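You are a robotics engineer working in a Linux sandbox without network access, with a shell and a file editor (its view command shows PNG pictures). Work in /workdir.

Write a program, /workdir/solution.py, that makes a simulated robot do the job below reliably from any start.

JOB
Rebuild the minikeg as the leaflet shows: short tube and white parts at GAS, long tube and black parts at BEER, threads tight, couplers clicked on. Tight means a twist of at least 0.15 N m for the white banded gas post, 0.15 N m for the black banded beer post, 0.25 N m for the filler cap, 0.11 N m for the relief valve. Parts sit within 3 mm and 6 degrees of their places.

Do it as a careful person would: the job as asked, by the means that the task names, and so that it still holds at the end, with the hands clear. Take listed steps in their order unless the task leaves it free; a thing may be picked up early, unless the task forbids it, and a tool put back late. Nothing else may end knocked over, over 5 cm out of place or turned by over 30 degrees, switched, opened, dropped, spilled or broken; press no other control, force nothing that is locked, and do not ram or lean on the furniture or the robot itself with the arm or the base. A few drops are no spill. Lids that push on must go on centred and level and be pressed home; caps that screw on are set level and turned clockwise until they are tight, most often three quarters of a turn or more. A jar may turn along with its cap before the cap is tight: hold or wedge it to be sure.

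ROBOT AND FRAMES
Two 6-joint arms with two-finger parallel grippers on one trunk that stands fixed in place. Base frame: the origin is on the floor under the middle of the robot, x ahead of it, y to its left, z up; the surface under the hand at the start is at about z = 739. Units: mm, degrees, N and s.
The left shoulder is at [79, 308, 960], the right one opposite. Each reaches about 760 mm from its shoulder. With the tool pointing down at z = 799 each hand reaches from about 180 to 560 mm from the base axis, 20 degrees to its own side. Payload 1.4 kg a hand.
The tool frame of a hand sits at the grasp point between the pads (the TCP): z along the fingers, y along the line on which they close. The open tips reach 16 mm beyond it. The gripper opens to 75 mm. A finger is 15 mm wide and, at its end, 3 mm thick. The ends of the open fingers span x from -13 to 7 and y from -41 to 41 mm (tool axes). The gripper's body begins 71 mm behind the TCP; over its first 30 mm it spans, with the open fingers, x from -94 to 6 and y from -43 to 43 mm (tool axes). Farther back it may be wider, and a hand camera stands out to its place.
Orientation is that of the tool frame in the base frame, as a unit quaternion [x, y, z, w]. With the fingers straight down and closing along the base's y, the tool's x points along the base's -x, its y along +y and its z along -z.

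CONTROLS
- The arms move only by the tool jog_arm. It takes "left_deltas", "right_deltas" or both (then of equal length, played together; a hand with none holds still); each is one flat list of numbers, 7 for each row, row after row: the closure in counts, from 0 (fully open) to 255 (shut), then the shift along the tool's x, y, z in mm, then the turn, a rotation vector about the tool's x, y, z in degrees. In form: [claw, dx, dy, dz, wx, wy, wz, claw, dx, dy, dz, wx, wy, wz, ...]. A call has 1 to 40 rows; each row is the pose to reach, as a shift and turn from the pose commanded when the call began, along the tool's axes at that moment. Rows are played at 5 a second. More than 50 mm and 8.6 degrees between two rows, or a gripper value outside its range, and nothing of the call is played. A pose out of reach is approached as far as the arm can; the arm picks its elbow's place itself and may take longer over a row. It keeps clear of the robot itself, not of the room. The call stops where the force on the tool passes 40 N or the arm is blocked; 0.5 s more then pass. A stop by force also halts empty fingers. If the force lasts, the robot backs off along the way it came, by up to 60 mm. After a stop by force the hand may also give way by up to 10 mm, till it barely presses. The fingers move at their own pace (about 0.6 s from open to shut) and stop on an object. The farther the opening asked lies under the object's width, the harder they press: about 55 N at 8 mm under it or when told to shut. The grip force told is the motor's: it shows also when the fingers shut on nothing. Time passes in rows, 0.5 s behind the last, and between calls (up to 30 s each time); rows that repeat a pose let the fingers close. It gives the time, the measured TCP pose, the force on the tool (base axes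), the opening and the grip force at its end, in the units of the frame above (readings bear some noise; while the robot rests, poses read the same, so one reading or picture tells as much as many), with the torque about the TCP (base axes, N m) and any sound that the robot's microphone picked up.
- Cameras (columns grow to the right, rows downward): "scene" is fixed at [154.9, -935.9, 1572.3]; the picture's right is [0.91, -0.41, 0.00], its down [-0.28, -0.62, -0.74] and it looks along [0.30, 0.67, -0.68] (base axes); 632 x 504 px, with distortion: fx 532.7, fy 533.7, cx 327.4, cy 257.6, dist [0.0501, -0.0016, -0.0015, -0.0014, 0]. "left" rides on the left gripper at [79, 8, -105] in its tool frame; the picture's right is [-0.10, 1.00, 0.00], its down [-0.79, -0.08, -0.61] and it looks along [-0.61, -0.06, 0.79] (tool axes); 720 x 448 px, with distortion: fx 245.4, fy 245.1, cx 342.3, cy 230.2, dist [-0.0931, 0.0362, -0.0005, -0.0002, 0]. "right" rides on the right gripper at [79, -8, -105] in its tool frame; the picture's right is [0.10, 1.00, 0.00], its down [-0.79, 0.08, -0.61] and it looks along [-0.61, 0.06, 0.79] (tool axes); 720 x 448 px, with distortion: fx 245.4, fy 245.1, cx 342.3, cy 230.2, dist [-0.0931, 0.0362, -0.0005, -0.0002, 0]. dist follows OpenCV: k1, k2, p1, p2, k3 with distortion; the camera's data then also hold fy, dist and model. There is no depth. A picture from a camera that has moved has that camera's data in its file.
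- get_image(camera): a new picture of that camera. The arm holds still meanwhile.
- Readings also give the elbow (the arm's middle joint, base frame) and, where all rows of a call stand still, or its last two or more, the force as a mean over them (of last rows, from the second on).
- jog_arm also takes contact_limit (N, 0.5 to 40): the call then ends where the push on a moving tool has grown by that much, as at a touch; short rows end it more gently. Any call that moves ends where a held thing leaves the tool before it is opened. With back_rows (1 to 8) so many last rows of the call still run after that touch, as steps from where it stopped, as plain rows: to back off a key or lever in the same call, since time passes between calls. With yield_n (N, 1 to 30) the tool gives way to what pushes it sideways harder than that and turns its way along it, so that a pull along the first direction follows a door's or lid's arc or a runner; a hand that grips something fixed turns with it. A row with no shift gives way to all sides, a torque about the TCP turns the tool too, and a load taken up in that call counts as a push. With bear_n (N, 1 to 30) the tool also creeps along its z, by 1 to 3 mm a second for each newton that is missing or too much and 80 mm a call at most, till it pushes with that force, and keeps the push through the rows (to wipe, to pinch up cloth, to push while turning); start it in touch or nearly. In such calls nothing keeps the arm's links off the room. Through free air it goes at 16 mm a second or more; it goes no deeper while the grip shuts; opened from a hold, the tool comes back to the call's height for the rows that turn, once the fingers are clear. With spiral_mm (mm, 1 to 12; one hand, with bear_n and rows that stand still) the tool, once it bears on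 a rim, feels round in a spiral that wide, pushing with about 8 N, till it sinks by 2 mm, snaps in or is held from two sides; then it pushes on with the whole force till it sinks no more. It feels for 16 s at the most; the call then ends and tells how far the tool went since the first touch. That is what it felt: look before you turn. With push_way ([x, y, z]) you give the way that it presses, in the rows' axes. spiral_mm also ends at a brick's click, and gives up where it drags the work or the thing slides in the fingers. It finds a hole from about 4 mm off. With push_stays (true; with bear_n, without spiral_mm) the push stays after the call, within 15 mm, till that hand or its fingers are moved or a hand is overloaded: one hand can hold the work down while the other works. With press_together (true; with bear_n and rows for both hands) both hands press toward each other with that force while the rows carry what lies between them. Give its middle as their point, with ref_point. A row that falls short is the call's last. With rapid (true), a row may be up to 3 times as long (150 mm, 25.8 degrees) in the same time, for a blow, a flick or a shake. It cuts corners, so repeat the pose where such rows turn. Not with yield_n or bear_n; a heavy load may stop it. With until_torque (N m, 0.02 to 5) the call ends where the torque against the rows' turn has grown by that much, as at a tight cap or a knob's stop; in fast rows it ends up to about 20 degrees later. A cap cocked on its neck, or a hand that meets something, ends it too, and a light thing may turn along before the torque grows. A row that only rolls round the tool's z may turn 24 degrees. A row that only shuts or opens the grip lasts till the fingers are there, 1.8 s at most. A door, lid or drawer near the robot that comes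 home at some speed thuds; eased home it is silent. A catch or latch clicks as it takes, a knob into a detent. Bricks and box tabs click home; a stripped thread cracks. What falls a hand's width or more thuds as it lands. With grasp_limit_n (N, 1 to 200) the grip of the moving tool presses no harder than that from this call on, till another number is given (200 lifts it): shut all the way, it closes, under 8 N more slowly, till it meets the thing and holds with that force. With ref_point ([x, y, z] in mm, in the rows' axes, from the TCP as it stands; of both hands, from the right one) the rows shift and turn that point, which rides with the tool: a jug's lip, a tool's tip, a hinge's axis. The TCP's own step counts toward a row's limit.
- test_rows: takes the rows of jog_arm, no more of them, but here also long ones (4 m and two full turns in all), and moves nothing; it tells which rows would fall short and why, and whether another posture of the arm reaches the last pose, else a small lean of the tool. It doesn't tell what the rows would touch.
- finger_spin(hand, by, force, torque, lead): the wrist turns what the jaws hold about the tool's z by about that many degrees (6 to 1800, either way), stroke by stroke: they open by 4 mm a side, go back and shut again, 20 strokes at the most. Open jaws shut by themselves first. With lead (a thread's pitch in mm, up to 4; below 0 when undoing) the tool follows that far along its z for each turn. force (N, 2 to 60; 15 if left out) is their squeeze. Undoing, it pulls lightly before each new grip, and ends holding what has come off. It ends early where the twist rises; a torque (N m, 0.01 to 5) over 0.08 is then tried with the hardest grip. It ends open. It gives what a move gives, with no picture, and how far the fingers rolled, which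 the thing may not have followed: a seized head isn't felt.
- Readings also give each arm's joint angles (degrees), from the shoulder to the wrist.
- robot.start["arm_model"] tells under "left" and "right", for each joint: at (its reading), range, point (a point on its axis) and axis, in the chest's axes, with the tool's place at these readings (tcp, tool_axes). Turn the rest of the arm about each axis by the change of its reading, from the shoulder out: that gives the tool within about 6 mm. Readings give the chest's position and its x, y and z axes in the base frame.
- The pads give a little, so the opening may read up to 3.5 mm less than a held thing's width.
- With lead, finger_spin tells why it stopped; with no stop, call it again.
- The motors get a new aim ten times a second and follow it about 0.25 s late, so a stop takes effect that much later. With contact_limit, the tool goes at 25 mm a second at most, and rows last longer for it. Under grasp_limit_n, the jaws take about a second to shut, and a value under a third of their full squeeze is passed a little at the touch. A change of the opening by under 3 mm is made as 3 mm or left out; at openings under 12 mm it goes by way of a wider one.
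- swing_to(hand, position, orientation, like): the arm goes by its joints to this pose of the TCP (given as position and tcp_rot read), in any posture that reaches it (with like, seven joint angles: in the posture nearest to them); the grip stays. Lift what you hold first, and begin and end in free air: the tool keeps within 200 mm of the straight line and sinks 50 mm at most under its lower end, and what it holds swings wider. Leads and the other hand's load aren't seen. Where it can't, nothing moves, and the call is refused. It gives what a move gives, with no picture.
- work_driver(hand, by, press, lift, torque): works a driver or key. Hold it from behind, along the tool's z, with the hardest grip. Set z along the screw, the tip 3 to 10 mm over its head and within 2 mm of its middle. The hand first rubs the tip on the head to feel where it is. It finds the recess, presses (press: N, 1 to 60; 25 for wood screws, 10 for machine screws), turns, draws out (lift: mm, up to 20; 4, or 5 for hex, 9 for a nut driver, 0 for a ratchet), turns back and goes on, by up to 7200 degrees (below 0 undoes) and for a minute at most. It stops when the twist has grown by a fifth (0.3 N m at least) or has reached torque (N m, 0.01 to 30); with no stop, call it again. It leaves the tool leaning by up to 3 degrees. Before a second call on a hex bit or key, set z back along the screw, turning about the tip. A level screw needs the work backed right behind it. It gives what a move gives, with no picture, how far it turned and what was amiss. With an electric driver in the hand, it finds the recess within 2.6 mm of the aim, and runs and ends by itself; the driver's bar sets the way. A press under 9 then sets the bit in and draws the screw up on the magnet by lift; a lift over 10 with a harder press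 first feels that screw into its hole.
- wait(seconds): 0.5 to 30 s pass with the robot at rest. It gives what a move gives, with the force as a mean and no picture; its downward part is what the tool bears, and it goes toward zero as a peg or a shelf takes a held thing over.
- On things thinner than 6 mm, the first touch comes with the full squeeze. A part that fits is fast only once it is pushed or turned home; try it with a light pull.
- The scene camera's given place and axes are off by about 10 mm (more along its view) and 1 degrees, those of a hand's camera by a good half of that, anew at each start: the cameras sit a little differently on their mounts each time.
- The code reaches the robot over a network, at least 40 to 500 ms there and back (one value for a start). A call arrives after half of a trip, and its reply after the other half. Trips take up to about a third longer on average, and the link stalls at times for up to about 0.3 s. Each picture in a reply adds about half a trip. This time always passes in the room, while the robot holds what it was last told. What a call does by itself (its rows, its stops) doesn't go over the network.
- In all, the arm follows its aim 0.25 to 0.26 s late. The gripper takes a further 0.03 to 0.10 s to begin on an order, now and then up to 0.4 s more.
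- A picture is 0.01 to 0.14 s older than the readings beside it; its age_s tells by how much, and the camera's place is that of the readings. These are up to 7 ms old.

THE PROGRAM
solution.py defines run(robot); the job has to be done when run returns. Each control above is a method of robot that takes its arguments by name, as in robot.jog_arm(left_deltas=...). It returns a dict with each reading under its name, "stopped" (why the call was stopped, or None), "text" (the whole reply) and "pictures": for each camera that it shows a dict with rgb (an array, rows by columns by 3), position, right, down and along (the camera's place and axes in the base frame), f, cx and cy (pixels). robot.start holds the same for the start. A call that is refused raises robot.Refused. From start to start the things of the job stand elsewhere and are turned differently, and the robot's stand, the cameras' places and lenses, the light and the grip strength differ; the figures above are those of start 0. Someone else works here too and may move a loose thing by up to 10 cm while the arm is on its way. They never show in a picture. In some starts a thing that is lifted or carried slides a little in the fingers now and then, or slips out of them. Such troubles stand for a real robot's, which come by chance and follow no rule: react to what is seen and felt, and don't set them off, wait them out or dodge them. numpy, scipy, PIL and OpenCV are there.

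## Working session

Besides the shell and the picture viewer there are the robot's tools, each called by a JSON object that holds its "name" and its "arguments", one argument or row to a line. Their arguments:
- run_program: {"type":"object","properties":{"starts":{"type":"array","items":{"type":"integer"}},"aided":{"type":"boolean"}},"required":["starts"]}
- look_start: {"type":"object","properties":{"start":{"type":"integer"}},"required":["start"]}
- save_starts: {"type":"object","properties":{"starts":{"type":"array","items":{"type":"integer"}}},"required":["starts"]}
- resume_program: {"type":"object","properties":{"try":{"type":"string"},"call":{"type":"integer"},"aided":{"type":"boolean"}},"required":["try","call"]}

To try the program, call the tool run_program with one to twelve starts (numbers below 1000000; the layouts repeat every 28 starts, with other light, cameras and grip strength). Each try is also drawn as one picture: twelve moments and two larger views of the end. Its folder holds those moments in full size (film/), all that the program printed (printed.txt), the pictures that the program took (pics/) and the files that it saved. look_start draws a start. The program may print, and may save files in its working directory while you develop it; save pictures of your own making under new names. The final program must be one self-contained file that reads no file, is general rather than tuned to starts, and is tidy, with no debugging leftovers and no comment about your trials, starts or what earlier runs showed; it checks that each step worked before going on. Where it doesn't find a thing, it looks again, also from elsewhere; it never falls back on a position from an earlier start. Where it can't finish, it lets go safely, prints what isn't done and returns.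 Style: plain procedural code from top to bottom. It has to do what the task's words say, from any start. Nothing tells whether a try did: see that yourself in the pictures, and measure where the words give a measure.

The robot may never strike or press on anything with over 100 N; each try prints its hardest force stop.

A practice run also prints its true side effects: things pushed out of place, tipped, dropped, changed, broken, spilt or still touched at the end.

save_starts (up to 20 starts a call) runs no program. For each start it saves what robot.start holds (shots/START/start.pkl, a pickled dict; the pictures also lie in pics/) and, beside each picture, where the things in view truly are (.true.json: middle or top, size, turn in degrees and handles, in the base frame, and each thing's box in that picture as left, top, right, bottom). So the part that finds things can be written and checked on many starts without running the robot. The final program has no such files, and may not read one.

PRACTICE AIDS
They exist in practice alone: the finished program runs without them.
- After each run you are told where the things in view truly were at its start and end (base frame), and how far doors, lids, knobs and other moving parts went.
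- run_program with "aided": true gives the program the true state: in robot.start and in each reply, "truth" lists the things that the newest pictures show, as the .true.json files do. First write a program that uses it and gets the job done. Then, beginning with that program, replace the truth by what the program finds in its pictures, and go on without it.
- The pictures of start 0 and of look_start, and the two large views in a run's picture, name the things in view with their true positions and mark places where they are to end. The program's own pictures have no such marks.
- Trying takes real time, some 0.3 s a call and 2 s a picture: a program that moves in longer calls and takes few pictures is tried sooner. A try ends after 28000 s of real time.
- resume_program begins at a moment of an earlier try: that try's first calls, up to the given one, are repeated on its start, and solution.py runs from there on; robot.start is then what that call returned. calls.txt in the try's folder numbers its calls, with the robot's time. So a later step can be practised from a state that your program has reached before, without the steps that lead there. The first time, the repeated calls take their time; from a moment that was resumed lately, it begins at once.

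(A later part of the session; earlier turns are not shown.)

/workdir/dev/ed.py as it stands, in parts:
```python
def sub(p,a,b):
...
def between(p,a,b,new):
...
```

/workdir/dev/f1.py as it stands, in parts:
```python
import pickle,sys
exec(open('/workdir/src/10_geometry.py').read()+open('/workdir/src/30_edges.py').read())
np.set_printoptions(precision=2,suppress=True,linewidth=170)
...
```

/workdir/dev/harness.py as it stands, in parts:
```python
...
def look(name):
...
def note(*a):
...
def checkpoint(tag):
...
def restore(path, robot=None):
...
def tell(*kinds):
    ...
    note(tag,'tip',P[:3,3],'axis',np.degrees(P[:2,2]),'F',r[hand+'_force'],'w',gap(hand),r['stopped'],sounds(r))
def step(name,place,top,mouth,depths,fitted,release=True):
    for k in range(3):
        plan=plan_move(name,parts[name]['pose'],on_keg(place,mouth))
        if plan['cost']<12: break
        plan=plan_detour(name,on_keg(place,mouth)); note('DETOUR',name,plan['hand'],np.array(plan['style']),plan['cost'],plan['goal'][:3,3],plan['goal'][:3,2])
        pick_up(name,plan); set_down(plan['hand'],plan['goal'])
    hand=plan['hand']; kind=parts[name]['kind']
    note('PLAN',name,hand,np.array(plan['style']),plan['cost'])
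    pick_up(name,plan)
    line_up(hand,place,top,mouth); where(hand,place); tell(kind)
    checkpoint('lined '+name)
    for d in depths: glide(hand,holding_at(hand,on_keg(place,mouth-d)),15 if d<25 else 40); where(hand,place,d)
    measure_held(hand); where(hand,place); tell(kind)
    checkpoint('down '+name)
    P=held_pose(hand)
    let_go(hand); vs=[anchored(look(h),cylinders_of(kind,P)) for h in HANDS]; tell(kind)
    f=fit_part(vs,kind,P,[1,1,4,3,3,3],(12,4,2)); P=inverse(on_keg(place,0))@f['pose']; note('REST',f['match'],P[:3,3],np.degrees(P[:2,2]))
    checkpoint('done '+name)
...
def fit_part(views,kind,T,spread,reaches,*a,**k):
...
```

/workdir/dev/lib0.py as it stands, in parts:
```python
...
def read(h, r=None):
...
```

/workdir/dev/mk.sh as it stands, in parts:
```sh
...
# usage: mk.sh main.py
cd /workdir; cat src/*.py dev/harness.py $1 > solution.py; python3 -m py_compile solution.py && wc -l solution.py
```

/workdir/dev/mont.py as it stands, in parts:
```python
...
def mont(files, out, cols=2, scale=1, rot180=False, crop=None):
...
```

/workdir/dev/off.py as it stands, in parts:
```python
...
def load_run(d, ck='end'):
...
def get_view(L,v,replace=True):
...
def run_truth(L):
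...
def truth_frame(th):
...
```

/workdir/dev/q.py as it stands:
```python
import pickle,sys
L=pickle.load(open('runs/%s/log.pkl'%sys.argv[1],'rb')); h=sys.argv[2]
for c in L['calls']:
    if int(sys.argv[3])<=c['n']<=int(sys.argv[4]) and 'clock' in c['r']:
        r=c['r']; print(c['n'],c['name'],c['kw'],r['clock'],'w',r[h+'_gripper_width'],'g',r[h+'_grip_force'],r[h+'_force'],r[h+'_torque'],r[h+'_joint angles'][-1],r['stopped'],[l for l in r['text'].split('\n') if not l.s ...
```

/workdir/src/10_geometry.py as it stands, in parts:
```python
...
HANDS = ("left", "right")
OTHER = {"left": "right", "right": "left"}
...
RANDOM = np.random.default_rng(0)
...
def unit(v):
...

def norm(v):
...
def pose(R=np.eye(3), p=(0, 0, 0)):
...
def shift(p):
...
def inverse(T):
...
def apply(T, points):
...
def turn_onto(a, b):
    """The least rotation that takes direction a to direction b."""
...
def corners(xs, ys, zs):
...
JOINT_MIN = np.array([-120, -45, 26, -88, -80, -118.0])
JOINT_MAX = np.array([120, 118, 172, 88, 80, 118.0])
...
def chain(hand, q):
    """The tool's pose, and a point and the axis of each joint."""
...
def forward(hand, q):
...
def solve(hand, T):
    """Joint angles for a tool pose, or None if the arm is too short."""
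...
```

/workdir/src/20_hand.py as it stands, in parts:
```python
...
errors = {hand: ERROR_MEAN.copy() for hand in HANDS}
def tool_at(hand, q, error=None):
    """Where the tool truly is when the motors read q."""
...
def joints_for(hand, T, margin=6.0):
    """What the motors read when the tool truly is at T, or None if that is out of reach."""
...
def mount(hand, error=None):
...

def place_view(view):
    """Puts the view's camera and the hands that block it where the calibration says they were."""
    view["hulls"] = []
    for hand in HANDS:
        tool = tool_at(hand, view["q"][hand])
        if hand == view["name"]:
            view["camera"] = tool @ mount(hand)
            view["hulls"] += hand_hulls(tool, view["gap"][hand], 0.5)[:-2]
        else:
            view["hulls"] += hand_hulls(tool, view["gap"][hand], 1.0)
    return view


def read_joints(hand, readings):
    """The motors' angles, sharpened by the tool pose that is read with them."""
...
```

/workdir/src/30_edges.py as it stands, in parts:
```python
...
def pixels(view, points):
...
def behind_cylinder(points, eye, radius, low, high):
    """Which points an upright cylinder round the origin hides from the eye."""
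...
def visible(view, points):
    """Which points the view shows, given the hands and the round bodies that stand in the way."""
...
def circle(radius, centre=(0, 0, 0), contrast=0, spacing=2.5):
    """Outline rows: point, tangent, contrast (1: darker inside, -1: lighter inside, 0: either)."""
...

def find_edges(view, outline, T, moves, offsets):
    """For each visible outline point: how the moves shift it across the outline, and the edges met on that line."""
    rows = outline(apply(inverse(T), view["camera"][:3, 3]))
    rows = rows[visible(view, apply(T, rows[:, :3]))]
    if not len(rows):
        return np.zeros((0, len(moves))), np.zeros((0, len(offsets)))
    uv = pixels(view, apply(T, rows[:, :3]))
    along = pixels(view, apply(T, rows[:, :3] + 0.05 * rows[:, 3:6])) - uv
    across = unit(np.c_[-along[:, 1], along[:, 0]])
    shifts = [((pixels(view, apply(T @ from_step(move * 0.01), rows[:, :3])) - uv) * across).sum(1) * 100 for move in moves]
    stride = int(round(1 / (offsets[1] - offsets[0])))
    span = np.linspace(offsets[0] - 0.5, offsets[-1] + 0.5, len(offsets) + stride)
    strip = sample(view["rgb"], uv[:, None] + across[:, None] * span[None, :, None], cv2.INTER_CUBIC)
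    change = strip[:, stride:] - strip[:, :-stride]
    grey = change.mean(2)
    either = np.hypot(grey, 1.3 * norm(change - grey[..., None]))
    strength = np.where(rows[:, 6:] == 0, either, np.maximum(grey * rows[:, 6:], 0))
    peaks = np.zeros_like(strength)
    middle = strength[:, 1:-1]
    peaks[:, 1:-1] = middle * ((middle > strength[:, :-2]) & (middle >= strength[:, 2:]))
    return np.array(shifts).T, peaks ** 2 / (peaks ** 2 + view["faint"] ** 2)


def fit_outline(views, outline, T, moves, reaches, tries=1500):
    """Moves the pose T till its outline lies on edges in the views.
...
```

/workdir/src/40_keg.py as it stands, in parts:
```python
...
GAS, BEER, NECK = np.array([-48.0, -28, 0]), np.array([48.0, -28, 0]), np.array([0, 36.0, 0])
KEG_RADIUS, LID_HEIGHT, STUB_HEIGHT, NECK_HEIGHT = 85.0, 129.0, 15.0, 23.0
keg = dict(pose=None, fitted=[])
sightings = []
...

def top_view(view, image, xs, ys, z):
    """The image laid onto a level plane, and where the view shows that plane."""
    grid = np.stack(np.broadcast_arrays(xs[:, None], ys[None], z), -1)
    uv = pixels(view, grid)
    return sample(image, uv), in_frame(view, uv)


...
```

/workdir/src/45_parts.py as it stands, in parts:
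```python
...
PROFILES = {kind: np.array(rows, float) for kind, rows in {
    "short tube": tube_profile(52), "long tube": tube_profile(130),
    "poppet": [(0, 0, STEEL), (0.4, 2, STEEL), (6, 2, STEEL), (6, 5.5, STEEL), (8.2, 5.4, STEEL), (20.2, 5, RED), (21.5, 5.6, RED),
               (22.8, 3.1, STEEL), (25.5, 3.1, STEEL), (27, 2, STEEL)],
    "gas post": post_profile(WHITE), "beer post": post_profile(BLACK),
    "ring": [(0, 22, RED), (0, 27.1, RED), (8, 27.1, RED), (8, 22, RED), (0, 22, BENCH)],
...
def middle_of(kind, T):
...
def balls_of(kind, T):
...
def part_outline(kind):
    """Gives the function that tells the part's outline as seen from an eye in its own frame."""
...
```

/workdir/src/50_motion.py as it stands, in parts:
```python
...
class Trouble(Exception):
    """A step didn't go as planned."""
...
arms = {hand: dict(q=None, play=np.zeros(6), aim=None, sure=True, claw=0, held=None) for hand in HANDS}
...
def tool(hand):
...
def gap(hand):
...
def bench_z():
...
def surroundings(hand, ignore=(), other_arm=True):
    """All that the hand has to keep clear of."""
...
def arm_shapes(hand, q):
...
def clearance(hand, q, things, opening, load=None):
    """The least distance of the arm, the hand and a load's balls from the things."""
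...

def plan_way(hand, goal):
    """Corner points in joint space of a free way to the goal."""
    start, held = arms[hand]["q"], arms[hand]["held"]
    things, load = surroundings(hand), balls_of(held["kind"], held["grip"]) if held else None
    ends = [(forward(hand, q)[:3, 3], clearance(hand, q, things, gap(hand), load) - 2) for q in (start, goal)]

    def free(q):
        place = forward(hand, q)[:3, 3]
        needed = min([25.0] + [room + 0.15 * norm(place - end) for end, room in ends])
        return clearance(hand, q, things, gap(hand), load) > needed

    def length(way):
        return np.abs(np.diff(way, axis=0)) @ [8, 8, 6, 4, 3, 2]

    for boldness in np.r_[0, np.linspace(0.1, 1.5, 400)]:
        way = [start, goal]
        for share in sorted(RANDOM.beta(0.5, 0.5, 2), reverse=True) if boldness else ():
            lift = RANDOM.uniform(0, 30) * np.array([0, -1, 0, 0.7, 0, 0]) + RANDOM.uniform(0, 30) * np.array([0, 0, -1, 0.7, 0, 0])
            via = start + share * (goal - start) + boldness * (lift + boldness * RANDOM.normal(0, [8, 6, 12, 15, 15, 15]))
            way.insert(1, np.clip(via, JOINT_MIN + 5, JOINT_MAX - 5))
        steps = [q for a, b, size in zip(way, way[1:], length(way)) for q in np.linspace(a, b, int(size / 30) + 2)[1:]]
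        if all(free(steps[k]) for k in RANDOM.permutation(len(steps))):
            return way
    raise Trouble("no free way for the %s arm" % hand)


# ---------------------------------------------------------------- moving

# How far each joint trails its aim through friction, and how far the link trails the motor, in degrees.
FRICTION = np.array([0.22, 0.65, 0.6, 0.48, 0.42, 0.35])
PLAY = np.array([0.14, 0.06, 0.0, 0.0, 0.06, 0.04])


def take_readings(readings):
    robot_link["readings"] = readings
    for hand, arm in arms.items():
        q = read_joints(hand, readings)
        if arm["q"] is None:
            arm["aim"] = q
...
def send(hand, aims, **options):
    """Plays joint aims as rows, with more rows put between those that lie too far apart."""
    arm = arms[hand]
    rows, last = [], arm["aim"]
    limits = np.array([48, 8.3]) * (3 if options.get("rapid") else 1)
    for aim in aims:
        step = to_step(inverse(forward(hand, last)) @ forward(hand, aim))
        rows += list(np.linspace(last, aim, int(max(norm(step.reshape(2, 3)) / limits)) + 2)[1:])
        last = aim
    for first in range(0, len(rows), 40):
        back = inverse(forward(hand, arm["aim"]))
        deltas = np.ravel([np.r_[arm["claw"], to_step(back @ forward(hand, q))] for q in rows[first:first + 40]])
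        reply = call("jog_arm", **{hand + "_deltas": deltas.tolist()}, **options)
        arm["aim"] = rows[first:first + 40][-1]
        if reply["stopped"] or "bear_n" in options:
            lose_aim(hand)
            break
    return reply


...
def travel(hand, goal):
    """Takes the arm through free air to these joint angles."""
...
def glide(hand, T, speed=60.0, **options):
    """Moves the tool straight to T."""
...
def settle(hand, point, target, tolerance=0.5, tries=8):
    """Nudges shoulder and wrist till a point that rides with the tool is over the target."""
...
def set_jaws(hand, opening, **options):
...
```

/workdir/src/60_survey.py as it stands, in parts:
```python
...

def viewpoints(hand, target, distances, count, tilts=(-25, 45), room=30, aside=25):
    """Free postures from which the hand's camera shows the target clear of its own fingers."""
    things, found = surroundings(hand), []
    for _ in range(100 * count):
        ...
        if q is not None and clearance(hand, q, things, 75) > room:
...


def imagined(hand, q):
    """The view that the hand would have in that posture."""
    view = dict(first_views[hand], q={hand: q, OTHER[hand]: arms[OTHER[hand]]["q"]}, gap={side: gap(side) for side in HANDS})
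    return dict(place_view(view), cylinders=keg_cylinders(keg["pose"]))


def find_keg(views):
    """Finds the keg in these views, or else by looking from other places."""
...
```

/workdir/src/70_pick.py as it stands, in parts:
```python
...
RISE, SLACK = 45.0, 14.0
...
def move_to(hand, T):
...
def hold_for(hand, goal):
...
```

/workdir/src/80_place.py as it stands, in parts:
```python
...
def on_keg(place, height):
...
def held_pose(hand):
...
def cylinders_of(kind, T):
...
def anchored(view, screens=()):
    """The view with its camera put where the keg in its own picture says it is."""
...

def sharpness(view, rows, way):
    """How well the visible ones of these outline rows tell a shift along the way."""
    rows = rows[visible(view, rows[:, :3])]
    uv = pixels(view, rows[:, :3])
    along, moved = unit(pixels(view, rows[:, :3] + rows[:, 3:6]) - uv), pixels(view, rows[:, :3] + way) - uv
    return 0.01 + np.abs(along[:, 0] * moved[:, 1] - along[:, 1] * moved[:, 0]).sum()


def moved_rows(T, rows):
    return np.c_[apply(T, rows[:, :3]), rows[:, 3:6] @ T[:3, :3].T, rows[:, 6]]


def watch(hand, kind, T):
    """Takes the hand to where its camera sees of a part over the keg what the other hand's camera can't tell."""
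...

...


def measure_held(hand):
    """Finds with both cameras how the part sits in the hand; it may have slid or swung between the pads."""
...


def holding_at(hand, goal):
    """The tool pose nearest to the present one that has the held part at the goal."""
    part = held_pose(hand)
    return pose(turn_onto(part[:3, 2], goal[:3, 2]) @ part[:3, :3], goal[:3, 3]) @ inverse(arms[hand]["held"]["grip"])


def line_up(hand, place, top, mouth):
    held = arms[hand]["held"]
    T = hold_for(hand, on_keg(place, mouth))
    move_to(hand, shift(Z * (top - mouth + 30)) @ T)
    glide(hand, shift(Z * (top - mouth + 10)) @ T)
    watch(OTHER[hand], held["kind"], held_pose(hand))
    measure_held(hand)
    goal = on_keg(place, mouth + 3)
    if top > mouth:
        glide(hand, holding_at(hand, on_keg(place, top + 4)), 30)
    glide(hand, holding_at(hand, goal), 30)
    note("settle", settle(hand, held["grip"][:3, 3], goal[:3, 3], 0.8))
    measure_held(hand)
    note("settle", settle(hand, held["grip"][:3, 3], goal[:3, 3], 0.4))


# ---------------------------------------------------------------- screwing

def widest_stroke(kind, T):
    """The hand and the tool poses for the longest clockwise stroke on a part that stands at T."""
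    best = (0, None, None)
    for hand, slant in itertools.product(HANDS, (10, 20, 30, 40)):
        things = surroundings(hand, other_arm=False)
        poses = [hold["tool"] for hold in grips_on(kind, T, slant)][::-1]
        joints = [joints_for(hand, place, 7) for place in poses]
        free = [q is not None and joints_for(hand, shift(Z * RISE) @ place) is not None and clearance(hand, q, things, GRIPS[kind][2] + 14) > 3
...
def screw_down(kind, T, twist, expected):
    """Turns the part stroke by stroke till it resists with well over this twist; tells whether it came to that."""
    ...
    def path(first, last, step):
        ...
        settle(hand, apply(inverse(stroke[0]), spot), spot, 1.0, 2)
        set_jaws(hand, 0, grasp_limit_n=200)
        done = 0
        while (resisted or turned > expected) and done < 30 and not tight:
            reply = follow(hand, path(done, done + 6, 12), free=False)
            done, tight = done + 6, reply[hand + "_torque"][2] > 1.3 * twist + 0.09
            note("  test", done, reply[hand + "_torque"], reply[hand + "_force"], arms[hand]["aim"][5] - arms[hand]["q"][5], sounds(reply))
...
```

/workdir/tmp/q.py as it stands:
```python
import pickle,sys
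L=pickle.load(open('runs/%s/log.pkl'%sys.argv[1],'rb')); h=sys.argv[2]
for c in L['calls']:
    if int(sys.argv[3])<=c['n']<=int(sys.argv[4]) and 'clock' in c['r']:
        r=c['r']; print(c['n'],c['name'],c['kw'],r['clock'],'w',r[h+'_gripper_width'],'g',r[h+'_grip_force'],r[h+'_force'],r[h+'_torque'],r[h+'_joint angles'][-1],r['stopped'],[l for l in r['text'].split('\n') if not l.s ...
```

View /workdir/tmp/a.png

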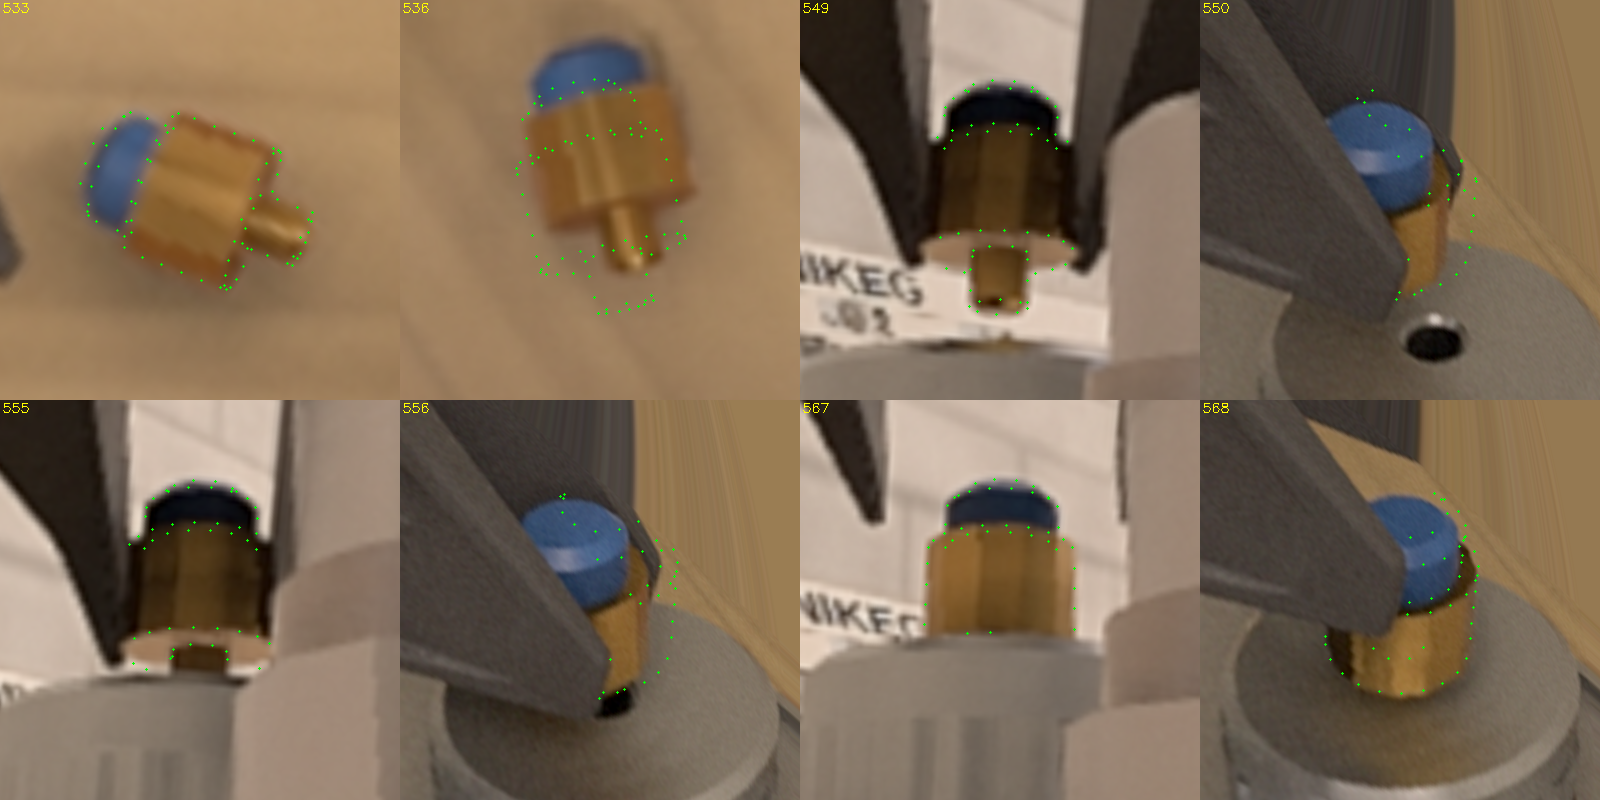

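```bash
cd /workdir; cat > tmp/q2.py <<'EOF'
exec(open('/workdir/dev/off.py').read())
L=load_run('026_start8','cap')
f=[f for f in L['fits'] if f['n']==536][0]
vs=[get_view(L,m,False) for m,_ in f['views']]
T=f['start']; print(middle_of('valve',T),bench_z())
for v in vs:
    print(v['q']['left'],v['camera'][:3,3])
    g=max([fit_part([v],'valve',T,[5,5,.1,1,1,4],(16,6,2)) for _ in range(5)],key=lambda f:f['match']); print(g['match'],middle_of('valve',g['pose']))
for sp in ([3,3,2,1,1,4],[5,5,5,1,1,4]):
  for _ in range(4):
    g=fit_part(vs,'valve',T,sp,(12,4,2)); print(g['match'],middle_of('valve',g['pose']))
for c in L['calls']:
    if 'out of reach' in c['r'].get('text',''): print(c['n'],[l for l in c['r']['text'].split('\n') if 'out of' in l])
EOF
OMP_NUM_THREADS=1 python3 tmp/q2.py; python3 dev/q.py 026_start8 left 530 545 | cut -c1-150
```

```text
[514.85  74.91 748.59] 739.0625698952251
[-15.19  45.16  80.87  54.27  16.85 -73.28] [419.69  80.17 955.45]
0.5113528844817166 [514.69  75.62 748.56]
[-16.76  69.49  38.79  71.51  16.85 -75.22] [494.54  47.02 936.37]
0.5781144050751938 [521.41  78.47 748.57]
0.4117338822289541 [517.57  75.45 742.23]
0.4081980796425185 [517.57  75.51 742.3 ]
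0.40753687288611246 [517.52  75.5  742.45]
0.40804428367555845 [517.58  75.47 742.24]
0.4273750331153201 [520.38  75.41 736.41]
0.42629394774763524 [520.54  75.35 736.1 ]
0.4286700303645541 [520.44  75.4  736.3 ]
0.42920029597643244 [520.43  75.4  736.29]
566 ['left hand out of reach, approached as far as the arm can: row 3 (row 3: the arm would meet the other arm; short by 4.0 mm and 0.0 degrees)']
530 jog_arm {'right_deltas': 12, 'rapid': True} 981.6 w 39.5 g 0.0 [0.0, -0.4, -0.3] [0.0, 0.01, -0.05] 4.9 None []
531 jog_arm {'left_deltas': 1} 982.7 w 75.0 g 0.1 [-0.6, -0.2, 1.0] [-0.05, 0.01, -0.02] 4.9 None []
532 jog_arm {'left_deltas': 12, 'rapid': True} 985.9 w 75.0 g 0.2 [-6.1, 1.6, 0.2] [0.07, 0.0, -0.06] 73.3 None []
534 jog_arm {'left_deltas': 1} 987.0 w 75.0 g 0.0 [-5.3, 1.9, 0.5] [0.06, -0.02, -0.03] 73.3 None []
535 jog_arm {'left_deltas': 4, 'rapid': True} 988.5 w 75.0 g 0.1 [-9.1, 2.7, -0.6] [-0.02, -0.09, -0.05] 75.3 None []
537 jog_arm {'left_deltas': 1} 992.2 w 33.0 g 0.1 [-6.5, 0.4, -0.5] [0.05, -0.03, 0.02] 75.2 None []
538 jog_arm {'left_deltas': 5} 994.0 w 33.0 g 0.0 [1.0, 0.4, 1.8] [0.07, 0.04, 0.05] 75.2 None []
539 jog_arm {'left_deltas': 8} 996.3 w 33.0 g 0.2 [1.3, 1.6, 3.7] [0.09, -0.09, -0.02] 75.5 None []
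540 jog_arm {'left_deltas': 2} 997.4 w 33.0 g 0.0 [-3.8, 2.3, 2.8] [0.05, -0.06, 0.01] 75.5 None []
541 jog_arm {'left_deltas': 2} 998.5 w 33.0 g 0.1 [-8.1, 3.1, 2.6] [0.12, -0.04, -0.02] 75.5 None []
542 jog_arm {'left_deltas': 2} 999.6 w 32.8 g 0.1 [-5.8, 3.4, 3.4] [0.09, -0.09, 0.01] 75.5 None []
543 jog_arm {'left_deltas': 2} 1000.6 w 33.0 g 0.0 [-8.0, 2.7, 3.1] [0.09, 0.0, -0.04] 75.5 None []
544 jog_arm {'left_deltas': 1, 'grasp_limit_n': 25} 1002.3 w 19.8 g 23.1 [-2.8, 1.0, 2.4] [0.07, 0.02, -0.02] 75.4 None []
545 jog_arm {'left_deltas': 7} 1004.4 w 19.8 g 23.4 [-0.1, -0.2, -2.6] [-0.03, 0.0, 0.04] 74.2 None []
```

```bash
cd /workdir; cat dev/s1.py; cat > dev/d1.py <<'EOF'
exec(open('/workdir/dev/off.py').read())
def survey(s):
    L=load_run('011_start0' if s==0 else '012_start%d'%s); keg['fitted']=[]
    vs=[get_view(L,v) for v in L['views']]; th=run_truth(L); F=truth_frame(th)
    return L,vs,th,F
EOF
cat > tmp/q2.py <<'EOF'
exec(open('/workdir/dev/d1.py').read())
ims=[]
for s in (1,2,3,7,9,11):
    L,vs,th,F=survey(s)
    xs,ys=np.arange(120,860,1.6),np.arange(-700,520,1.6)
    acc=0;W=0
    for v in vs[3:]:
        im,ok=top_view(v,v['rgb'],xs,ys,bench_z()+15)
        P=corners(xs[::4],ys[::4],[bench_z()+15]); d=norm(v['camera'][:3,3]-P)
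        w=(visible(v,P)*(300/d)**6*((v['camera'][2,3]-bench_z())/d)**2).reshape(len(xs[::4]),-1).astype(np.float32)
        w=cv2.resize(cv2.erode(w,np.ones((3,3))),im.shape[1::-1])
        acc=acc+im*w[...,None];W=W+w
    ims.append(np.clip(acc/(W[...,None]+1e-9),0,255).astype(np.uint8)[::-1,::-1,::-1].copy())
mont(ims,'tmp/a.png',2)
EOF
OMP_NUM_THREADS=1 python3 tmp/q2.py
```

```text
exec(open('/workdir/dev/off.py').read())
L=load_run(sys.argv[1])
V=[get_view(L,v) for v in L['views'][3:-1]]
xs,ys=np.arange(820,100,-2.),np.arange(520,-700,-2.)
ims=[]
for v in V:
    im,sh=top_view(v,v['rgb'],xs,ys,bench_z())
    g=np.stack(np.broadcast_arrays(xs[:,None],ys[None],bench_z()),-1).reshape(-1,3)
    c=coverage(v,g).reshape(sh.shape)
    im=(im*(c>0)[...,None])[...,::-1].astype(np.uint8).copy()
    cv2.putText(im,str(v['n']),(5,30),0,1,(0,255,255),2); ims.append(im)
mont(ims,'tmp/a.png',4,0.65)
print(errors)
```

View /workdir/tmp/a.png

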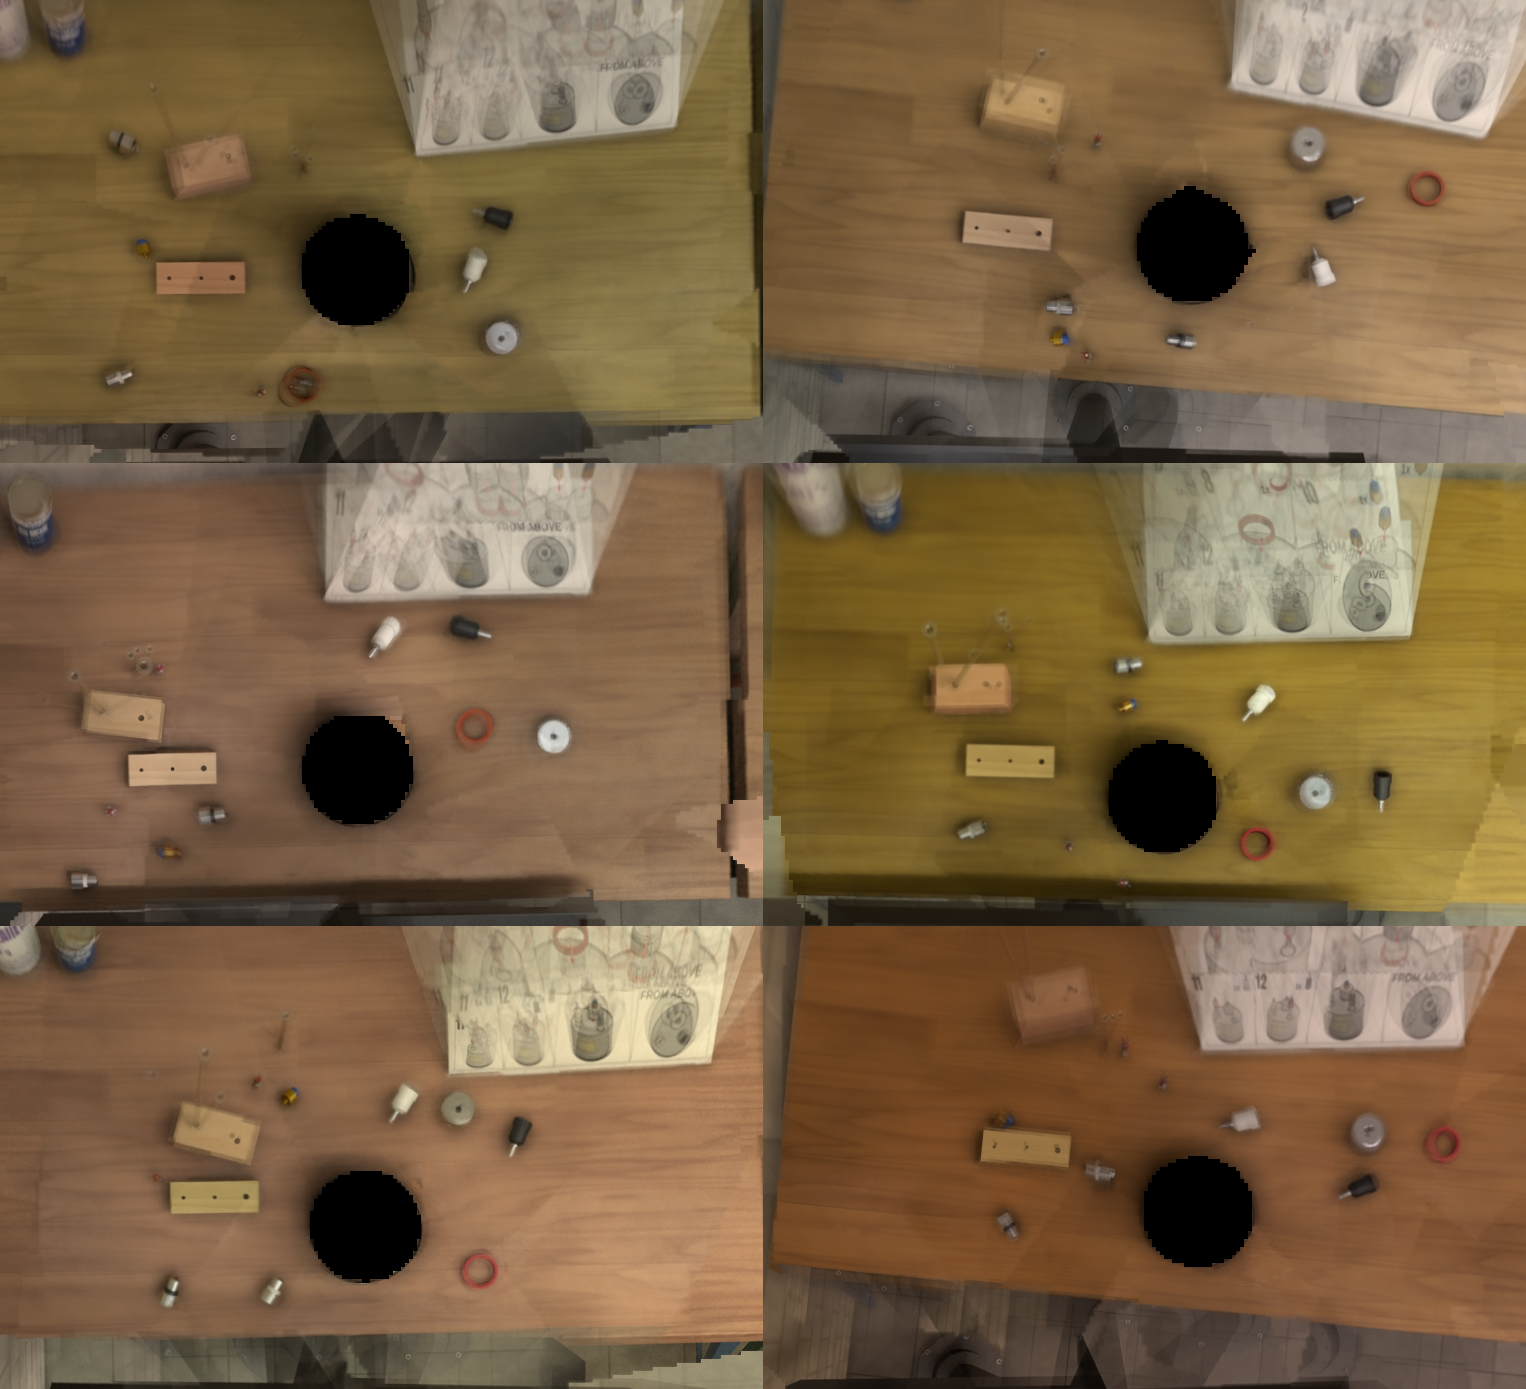

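```bash
cd /workdir; cat > tmp/q2.py <<'EOF'
exec(open('/workdir/dev/off.py').read())
L=load_run('026_start8','done valve')
print('gap to other arm', clearance('left',arms['left']['q'],arm_shapes('right',arms['right']['q']),34))
e=dict(errors); errors.update({h:np.zeros((4,6)) for h in HANDS}); print('nominal', clearance('left',arms['left']['q'],arm_shapes('right',arms['right']['q']),34))
for run in ('024_start8','026_start8','016_start5','020_start4'):
  L=load_run(run); C=[c for c in L['calls']]
  for h in HANDS:
    rows=[]
    for c,d in zip(C,C[1:]):
        r=c['r']
        if c['name']!='jog_arm' or h+'_deltas' not in c['kw'] or r['stopped']: continue
        q=read_joints(h,r); T,p,a=chain(h,q)
        tau=-(np.cross(a,T[:3,3]-p)/1000@r[h+'_force']+a@r[h+'_torque'])
        rows.append(np.r_[d['aim'][h]-q,tau])
    if len(rows)<10: continue
    R=np.array(rows); print(run,h,len(R),'K',np.array([np.polyfit(R[:,j],R[:,6+j],1)[0] for j in range(6)]),'corr',np.array([np.corrcoef(R[:,j],R[:,6+j])[0,1] for j in range(6)]))
EOF
OMP_NUM_THREADS=1 python3 tmp/q2.py
```

```text
gap to other arm 15.09518608009176
nominal -1.6760306361629276
024_start8 left 81 K [-0.12  0.45  1.21 -0.32  0.08  0.32] corr [-0.08  0.29  0.5  -0.19  0.27  0.64]
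024_start8 right 112 K [ 0.38  0.67  1.47 -0.5   0.22  0.23] corr [ 0.31  0.51  0.63 -0.33  0.36  0.66]
026_start8 left 58 K [-0.04  0.46  0.92  0.1   0.05  0.25] corr [-0.02  0.34  0.56  0.08  0.09  0.45]
026_start8 right 323 K [ 1.24 -0.66  2.51 -1.85 -0.06  0.33] corr [ 0.67 -0.65  0.79 -0.61 -0.15  0.71]
016_start5 left 104 K [ 0.4   0.21  1.53 -0.27  0.07  0.16] corr [ 0.24  0.17  0.56 -0.13  0.21  0.42]
016_start5 right 24 K [ 1.29 -0.44  1.63 -1.9   0.01  0.08] corr [ 0.71 -0.55  0.83 -0.72  0.03  0.21]
020_start4 left 25 K [ 0.76 -0.26  1.03 -2.2   0.11  0.06] corr [ 0.8  -0.3   0.61 -0.58  0.3   0.73]
```

```bash
cd /workdir; cat > tmp/q2.py <<'EOF'
exec(open('/workdir/dev/off.py').read())
from scipy.optimize import least_squares
D=[]
for run in ('024_start8','025_start8','026_start8','016_start5','020_start4'):
  L=load_run(run); C=[c for c in L['calls']]
  for h in HANDS:
    last=None
    for c,d in zip(C,C[1:]):
        r=c['r']
        if c['name']!='jog_arm' or h+'_deltas' not in c['kw']: continue
        q=read_joints(h,r); T,p,a=chain(h,q); J=np.r_[np.cross(a,T[:3,3]-p).T/1000,a.T]
        cur=(J,d['aim'][h]-q,np.r_[r[h+'_force'],r[h+'_torque']])
        if run=='025_start8' and 491<=c['n']<=499: print(c['n'],cur[1],cur[2],-J.T@cur[2])
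        if last is not None and c['kw'][h+'_deltas']<=3 and not r['stopped']: D.append((J,cur[1]-last[1],cur[2]-last[2]))
        last=cur
print(len(D))
for mode in range(3):
  def pred(x,J,l):
    t=-x[:6]*l
    if mode==0: return np.linalg.solve(J@J.T+x[6]**2*np.eye(6),J@t)
    if mode==1: return np.linalg.solve(J@J.T+np.diag([x[6]**2]*3+[x[7]**2]*3),J@t)
    W=np.diag([1,1,1,x[7],x[7],x[7]])**2
    return np.linalg.solve(J@W@J.T+x[6]**2*np.eye(6),J@W@t)
  f=lambda x: np.concatenate([(pred(x,J,l)-w)/[.5,.5,.5,.03,.03,.03] for J,l,w in D])
  s=least_squares(f,[1.4,1.4,1.4,.2,.2,.2,.05,.5],loss='soft_l1'); print(mode,s.x,np.sqrt((f(s.x).reshape(-1,6)**2).mean(0)))
print(np.sqrt((np.array([w/[.5,.5,.5,.03,.03,.03] for _,_,w in D])**2).mean(0)))
EOF
OMP_NUM_THREADS=1 python3 tmp/q2.py
```

```text
491 [ 0.18  0.87  0.71 -0.07  0.24 -0.53] [-0.2   0.3   2.3   0.06  0.    0.03] [-0.06  1.07  0.78  0.46  0.04 -0.04]
492 [ 0.16  0.97  0.5   0.99 -0.25 -0.41] [-2.2   2.1   4.5   0.15  0.12 -0.03] [ 0.11  1.95  0.8   0.6  -0.07 -0.01]
493 [ 0.13  1.11  0.36  1.62 -0.36 -0.28] [-0.3   1.2   3.6   0.11  0.05 -0.06] [-0.25  1.62  1.04  0.63  0.04 -0.07]
494 [ 0.11  1.22  0.26  2.28 -0.49 -0.19] [-3.3   4.    3.5   0.07  0.1  -0.01] [-0.17  1.49 -0.1   0.26  0.02  0.02]
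495 [ 0.07  1.36  0.2   2.83 -0.65 -0.11] [-2.8   3.5   2.8   0.11  0.08 -0.02] [-0.17  1.15 -0.21  0.14  0.02 -0.03]
496 [ 0.02  1.46  0.13  3.46 -0.86 -0.09] [-3.2   3.    4.8   0.08  0.01  0.01] [ 0.12  2.19  0.68  0.68 -0.05 -0.03]
497 [ 0.11  1.58  0.18  3.88 -0.83 -0.03] [-3.2   3.    3.8   0.1   0.1  -0.05] [ 0.19  1.63  0.21  0.37 -0.11  0.01]
498 [ 0.16  1.65  0.22  4.32 -0.99 -0.04] [-2.8   4.1   4.4   0.04  0.07 -0.07] [-0.32  1.97  0.37  0.52  0.03 -0.02]
499 [ 0.09  1.69  0.27  4.77 -1.2  -0.03] [-3.4   3.    4.1   0.09  0.11  0.  ] [ 0.21  1.77  0.29  0.42 -0.09  0.04]
449
0 [ 0.33  0.05 -0.06  0.26  0.33  0.56  1.84  0.5 ] [7.1  4.51 3.07 2.74 2.86 1.71]
1 [0.25 0.78 3.57 0.83 1.28 2.04 0.17 4.1 ] [6.32 4.16 3.04 2.75 2.88 1.69]
2 [-0.19  0.11  1.73  0.03  0.08  0.14  0.25  1.08] [6.72 4.31 2.97 2.76 3.1  1.8 ]
[7.1  4.51 3.07 2.84 2.94 2.25]
```

```bash
cd /workdir; mv src/45_parts.py src/35_parts.py; cat > tmp/e.py <<'EOF'
exec(open('/workdir/dev/ed.py').read())
p='src/40_keg.py'
between(p,'keg = dict(pose=None','def top_view','''# Each fitted part is listed with its kind, its place and the height of its lower end.
keg = dict(pose=None, fitted=[])
sightings = []


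def fitted_at(place):
    return [(kind, height) for kind, spot, height in keg["fitted"] if np.array_equal(spot, place)]


def keg_cylinders(T):
    """Upright cylinders that fill the keg and what is fitted to it: pose, radius, lower and upper end."""
    cylinders = []
    for place, radius, top in ((GAS, 8.6, STUB_HEIGHT), (BEER, 8.6, STUB_HEIGHT), (NECK, 22.0, NECK_HEIGHT)):
        steps = [(r, height + z) for kind, height in fitted_at(place) for z, r, _ in PROFILES[kind]]
        reached = 0
        for radius, top in sorted(steps + [(radius, top - 2.5)], reverse=True):
            if top > reached + 3:
                cylinders.append((T @ shift(place), radius, 0, top))
                reached = top
    return cylinders + [(T, KEG_RADIUS, -LID_HEIGHT, -1)]


def keg_outline(eye):
    rows = [circle(KEG_RADIUS, Z * 1.6, 0, 4)]
    for port, contrast in ((GAS, -1), (BEER, 1)):
        rows += [circle(19, port, contrast), circle(13.5, port, -contrast)]
        if not fitted_at(port):
            rows.append(circle(4.1, port + Z * 12.8, 1))
    rows.append(circle(17.7, NECK + Z * 22, 1))
    for kind, place, height in keg["fitted"]:
        if kind == "cap" or "post" in kind:
            rows.append(moved_rows(shift(place + Z * height), part_outline(kind)(eye - place - Z * height)[::2]))
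    rows = np.vstack(rows)
    for T, radius, low, high in keg_cylinders(np.eye(4)):
        rows = rows[~behind_cylinder(rows[:, :3] - T[:3, 3], eye - T[:3, 3], radius - 0.4, low, high - 0.2)]
    return rows


def fit_keg(view, T, spread, reaches, screens=()):
    """The keg's pose as this view alone shows it."""
    fit = fit_outline([dict(view, cylinders=screens)], keg_outline, T, np.diag(spread), reaches)
    fit["information"] = fit["information"] / np.outer(spread, spread)
    return fit


''')
p='src/30_edges.py'
sub(p,'def find_edges','''def moved_rows(T, rows):
    return np.c_[apply(T, rows[:, :3]), rows[:, 3:6] @ T[:3, :3].T, rows[:, 6]]


def find_edges''')
p='src/50_motion.py'
between(p,'def plan_way','# ---------------------------------------------------------------- moving','''def plan_way(hand, goal):
    """Corner points in joint space of a free way to the goal."""
    start, held = arms[hand]["q"], arms[hand]["held"]
    things, load = surroundings(hand), balls_of(held["kind"], held["grip"]) if held else None
    ends = [(forward(hand, q)[:3, 3], clearance(hand, q, things, gap(hand), load) - 2) for q in (start, goal)]

    def room(q):
        place, least = forward(hand, q)[:3, 3], clearance(hand, q, things, gap(hand), load)
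        return max(least, 4) if least > min([25.0] + [first + 0.15 * max(norm(place - end) - 15, 0) for end, first in ends]) else 0

    def free(a, b):
        length, share = np.abs(b - a) @ [9, 9, 7, 4, 3, 2] + 1, 0.0
        while share < 1:
            step = room(a + share * (b - a))
            if not step:
                return False
            share += step / length
        return True

    def lifted(q):
        T = shift(Z * RANDOM.uniform(0, 90)) @ tool_at(hand, q) @ shift(-Z * max(0, RANDOM.uniform(-60, 60)))
        return [via for via in [joints_for(hand, T, 3)] if via is not None and RANDOM.random() < 0.7]

    for boldness in np.r_[0, np.linspace(0.01, 1.5, 500)]:
        way = [start, goal]
        if boldness:
            first, last = [start] + lifted(start), lifted(goal) + [goal]
            shares = np.sort(RANDOM.beta(0.7, 0.7, RANDOM.integers(3)))[:, None]
            lifts = RANDOM.uniform(0, 30, (len(shares), 2)) @ [[0, -1, 0, 0.7, 0, 0], [0, 0, -1, 0.7, 0, 0]]
            vias = first[-1] + shares * (last[0] - first[-1]) + boldness ** 0.5 * lifts + boldness ** 2 * RANDOM.normal(0, [8, 6, 12, 15, 15, 15], lifts.shape)
            way = first + list(np.clip(vias, JOINT_MIN + 5, JOINT_MAX - 5)) + last
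        legs = list(zip(way, way[1:]))
        if all(room(a + share * (b - a)) for share in (0.5, 1, 0.2, 0.8) for a, b in legs) and all(free(a, b) for a, b in legs):
            return way
    raise Trouble("no free way for the %s arm" % hand)


''')
sub(p,'''        if reply["stopped"] or "bear_n" in options:''','''        if "out of reach" in reply["text"]:
            reply["stopped"] = "out of reach"
        if reply["stopped"] or "bear_n" in options:''')
p='src/80_place.py'
between(p,'def moved_rows','def measure_held','''def watch(hand, kind, T, postures):
    """Takes the hand to where its camera sees of a part over the keg what the other hand's camera can't tell.

    It stays clear of the postures that the other arm is going to take.
    """
    target = apply(T, Z * 8)
    depth = unit(((tool(OTHER[hand]) @ mount(OTHER[hand]))[:3, 3] - target) * [1, 1, 0.4])
    outline = part_outline(kind)

    def blur(q):
        view = imagined(hand, q)
        eye = view["camera"][:3, 3]
        rows = outline(apply(inverse(T), eye))
        lid = moved_rows(keg["pose"], keg_outline(apply(inverse(keg["pose"]), eye))[::3])
        flat = max(0.0, 0.4 - unit(eye - target)[2])
        return (1 + 4 * flat) * (1 / sharpness(view, moved_rows(T, rows[rows[:, 2] < 60]), depth) + 0.5 / sharpness(view, lid, depth))
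    things = [shape for q in postures if q is not None for shape in arm_shapes(OTHER[hand], q)]
    choices = viewpoints(hand, target, (90, 260), 100, (0, 65), 24, 45, things)
    if not choices:
        raise Trouble("no place to watch from")
    travel(hand, min(choices, key=blur))


''')
between(p,'def sharpness','def watch','''def sharpness(view, rows, way):
    """How well the visible ones of these outline rows tell a shift along the way."""
    seen = visible(view, rows[:, :3])
    rows = rows[seen]
    uv = pixels(view, rows[:, :3])
    along, moved = unit(pixels(view, rows[:, :3] + rows[:, 3:6]) - uv), pixels(view, rows[:, :3] + way) - uv
    return 0.01 + np.tanh(np.abs(along[:, 0] * moved[:, 1] - along[:, 1] * moved[:, 0]) / 2).sum() * seen.mean()


''')
between(p,'def holding_at','# ---------------------------------------------------------------- screwing','''def holding_at(hand, goal):
    """The tool pose nearest to the present one that has the held part at the goal."""
    part = held_pose(hand)
    return pose(turn_onto(part[:3, 2], goal[:3, 2]) @ part[:3, :3], goal[:3, 3]) @ inverse(arms[hand]["held"]["grip"])


def line_up(hand, place, top, mouth, seat):
    """Brings the held part's lower end past the top of what is fitted to just over the mouth that it has to enter."""
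    held = arms[hand]["held"]
    T = hold_for(hand, on_keg(place, mouth))
    move_to(hand, shift(Z * (top - mouth + 30)) @ T)
    glide(hand, shift(Z * (top - mouth + 12)) @ T)
    watch(OTHER[hand], held["kind"], held_pose(hand), [joints_for(hand, shift(Z * (seat - mouth + up)) @ T, 0) for up in (0, RISE)])
    measure_held(hand)
    goal = on_keg(place, mouth + 3)
    if top > mouth:
        glide(hand, holding_at(hand, on_keg(place, top + 4)), 30)
    glide(hand, holding_at(hand, goal), 30)
    note("settle", settle(hand, held["grip"][:3, 3], goal[:3, 3], 0.8))
    measure_held(hand)
    note("settle", settle(hand, held["grip"][:3, 3], goal[:3, 3], 0.4))


def lower(hand, place, height, speed=15.0, square=True):
    """Takes the held part down to this height, and gives how far short of it the part stays."""
    goal = on_keg(place, height)
    glide(hand, holding_at(hand, goal) if square else shift(goal[:3, 3] - held_pose(hand)[:3, 3]) @ tool(hand), speed, free=False)
    return held_pose(hand)[2, 3] - goal[2, 3]


''')
sub(p,'''        set_jaws(hand, 0, grasp_limit_n=200)
        done = 0
''','''        set_jaws(hand, 0, grasp_limit_n=200)
        if abs(gap(hand) - width) > 4:
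            raise Trouble("the fingers miss the %s" % kind)
        done = 0
''')
sub(p,"path(done, done + 6, 12)","path(done, done + 5, 12)"); sub(p,"done + 6, reply","done + 5, reply")
p='src/60_survey.py'
sub(p,'room=30, aside=25):','room=30, aside=25, more_things=()):')
sub(p,'things, found = surroundings(hand), []','things, found = surroundings(hand) + list(more_things), []')
sub(p,'''    return dict(place_view(view), cylinders=keg_cylinders(keg["pose"]))


def find_keg''','''    return dict(place_view(view, 3.0), cylinders=keg_cylinders(keg["pose"]))


def find_keg''')
p='src/20_hand.py'
sub(p,'def place_view(view):','def place_view(view, margin=1.0):')
sub(p,'view["gap"][hand], 0.5)','view["gap"][hand], margin / 2)'); sub(p,'view["gap"][hand], 1.0)','view["gap"][hand], margin)')
p='dev/harness.py'
between(p,'def step(','    for k in range(3):','def step(name,place,top,mouth,depths,release=True):\n')
sub(p,'line_up(hand,place,top,mouth);','line_up(hand,place,top,mouth,mouth-depths[-1]);')
sub(p,'for d in depths: glide(hand,holding_at(hand,on_keg(place,mouth-d)),15 if d<25 else 40);','for d in depths: lower(hand,place,mouth-d,15 if d<25 else 40,d>depths[0]);')
EOF
python3 tmp/e.py
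cat > dev/m5.py <<'EOF'
def rest(kind,place,z):
    P=on_keg(place,z); vs=[anchored(look(h),cylinders_of(kind,P)) for h in HANDS]
    f=fit_part(vs,kind,P,[1,1,4,1,1,1],(12,4,2)); P=inverse(on_keg(place,0))@f['pose']; note('REST',f['match'],P[:3,3],np.degrees(P[:2,2])); tell(kind,'keg'); return P[2,3]
def main(robot):
    restore('/workdir/runs/026_start8/ck_cap.pkl',robot)
    keg['fitted']=[('gas post',GAS,0),('beer post',BEER,0),('ring',NECK,0),('cap',NECK,8.5)]
    step('valve',NECK,36.5,36.5,(3,7))
    screw_down('valve',on_keg(NECK,31),0.11,1200); z=rest('valve',NECK,29)
    keg['fitted']+=[('valve',NECK,28.5)]; checkpoint('valve')
    step('gas coupler',GAS,41,41,(4,10,16,22))
EOF
bash dev/mk.sh dev/m5.py
```

```text
1544 solution.py
```

{"name": "resume_program", "arguments": {
  "try": "runs/026_start8",
  "call": 529,
  "aided": true
}}

```text
start 8: the program ran to its end; ended at 1043 s after 40 calls; force stops 0; side effects: kh relief on the floor; picture: runs/027_start8/film.png
truly, at the start (base frame, mm): minikeg middle [388.0, -68.0, 814.0], turned -90.0 degrees; short gas tube middle [504.0, 126.0, 764.0], turned -141.0 degrees; poppet valve middle [411.0, 168.0, 752.0], turned -67.0 degrees; long beer tube middle [468.0, 285.0, 809.0], turned -85.0 degrees; poppet valve middle [463.0, 63.0, 752.0], turned 142.0 degrees; sealing ring middle [222.0, -229.0, 742.0], turned 130.0 degrees; white banded gas post middle [200.0, 62.0, 751.0], turned -29.0 degrees; gas coupler middle [478.0, -232.0, 752.0], turned -24.0 degrees; black banded beer post middle [320.0, 346.0, 751.0], turned 81.0 degrees; beer coupler middle [331.0, -453.0, 752.0], turned -55.0 degrees; filler cap middle [327.0, -301.0, 752.0], turned -42.0 degrees; relief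 valve middle [518.0, 62.0, 748.0], turned 154.0 degrees; parts block middle [365.0, 223.0, 747.0], turned -95.0 degrees; tube rack middle [471.0, 253.0, 756.0], turned -85.0 degrees; leaflet middle [622.0, -394.0, 871.0], turned -96.0 degrees
truly, at the end (base frame, mm): minikeg middle [388.0, -68.0, 814.0], turned -91.0 degrees; sealing ring middle [424.0, -69.0, 872.0], turned 1.0 degrees; white banded gas post middle [361.0, -19.0, 889.0], turned -21.0 degrees; gas coupler middle [478.0, -232.0, 752.0], turned -24.0 degrees; black banded beer post middle [359.0, -115.0, 889.0], turned -122.0 degrees; beer coupler middle [331.0, -453.0, 752.0], turned -55.0 degrees; filler cap middle [424.0, -68.0, 890.0], turned -58.0 degrees; parts block middle [365.0, 223.0, 747.0], turned -95.0 degrees; tube rack middle [471.0, 253.0, 756.0], turned -85.0 degrees; leaflet middle [622.0, -394.0, 871.0], turned -96.0 degrees
Traceback (most recent call last):
  File "solution.py", line 1475, in run
    main(Proxy(robot))
    ~~~~^^^^^^^^^^^^^^
  File "solution.py", line 1542, in main
    screw_down('valve',on_keg(NECK,31),0.11,1200); z=rest('valve',NECK,29)
    ~~~~~~~~~~^^^^^^^^^^^^^^^^^^^^^^^^^^^^^^^^^^^
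  File "solution.py", line 1415, in screw_down
    raise Trouble("the fingers miss the %s" % kind)
<run_path>.Trouble: the fingers miss the valve

cpu 7 real 72 calls 569
```

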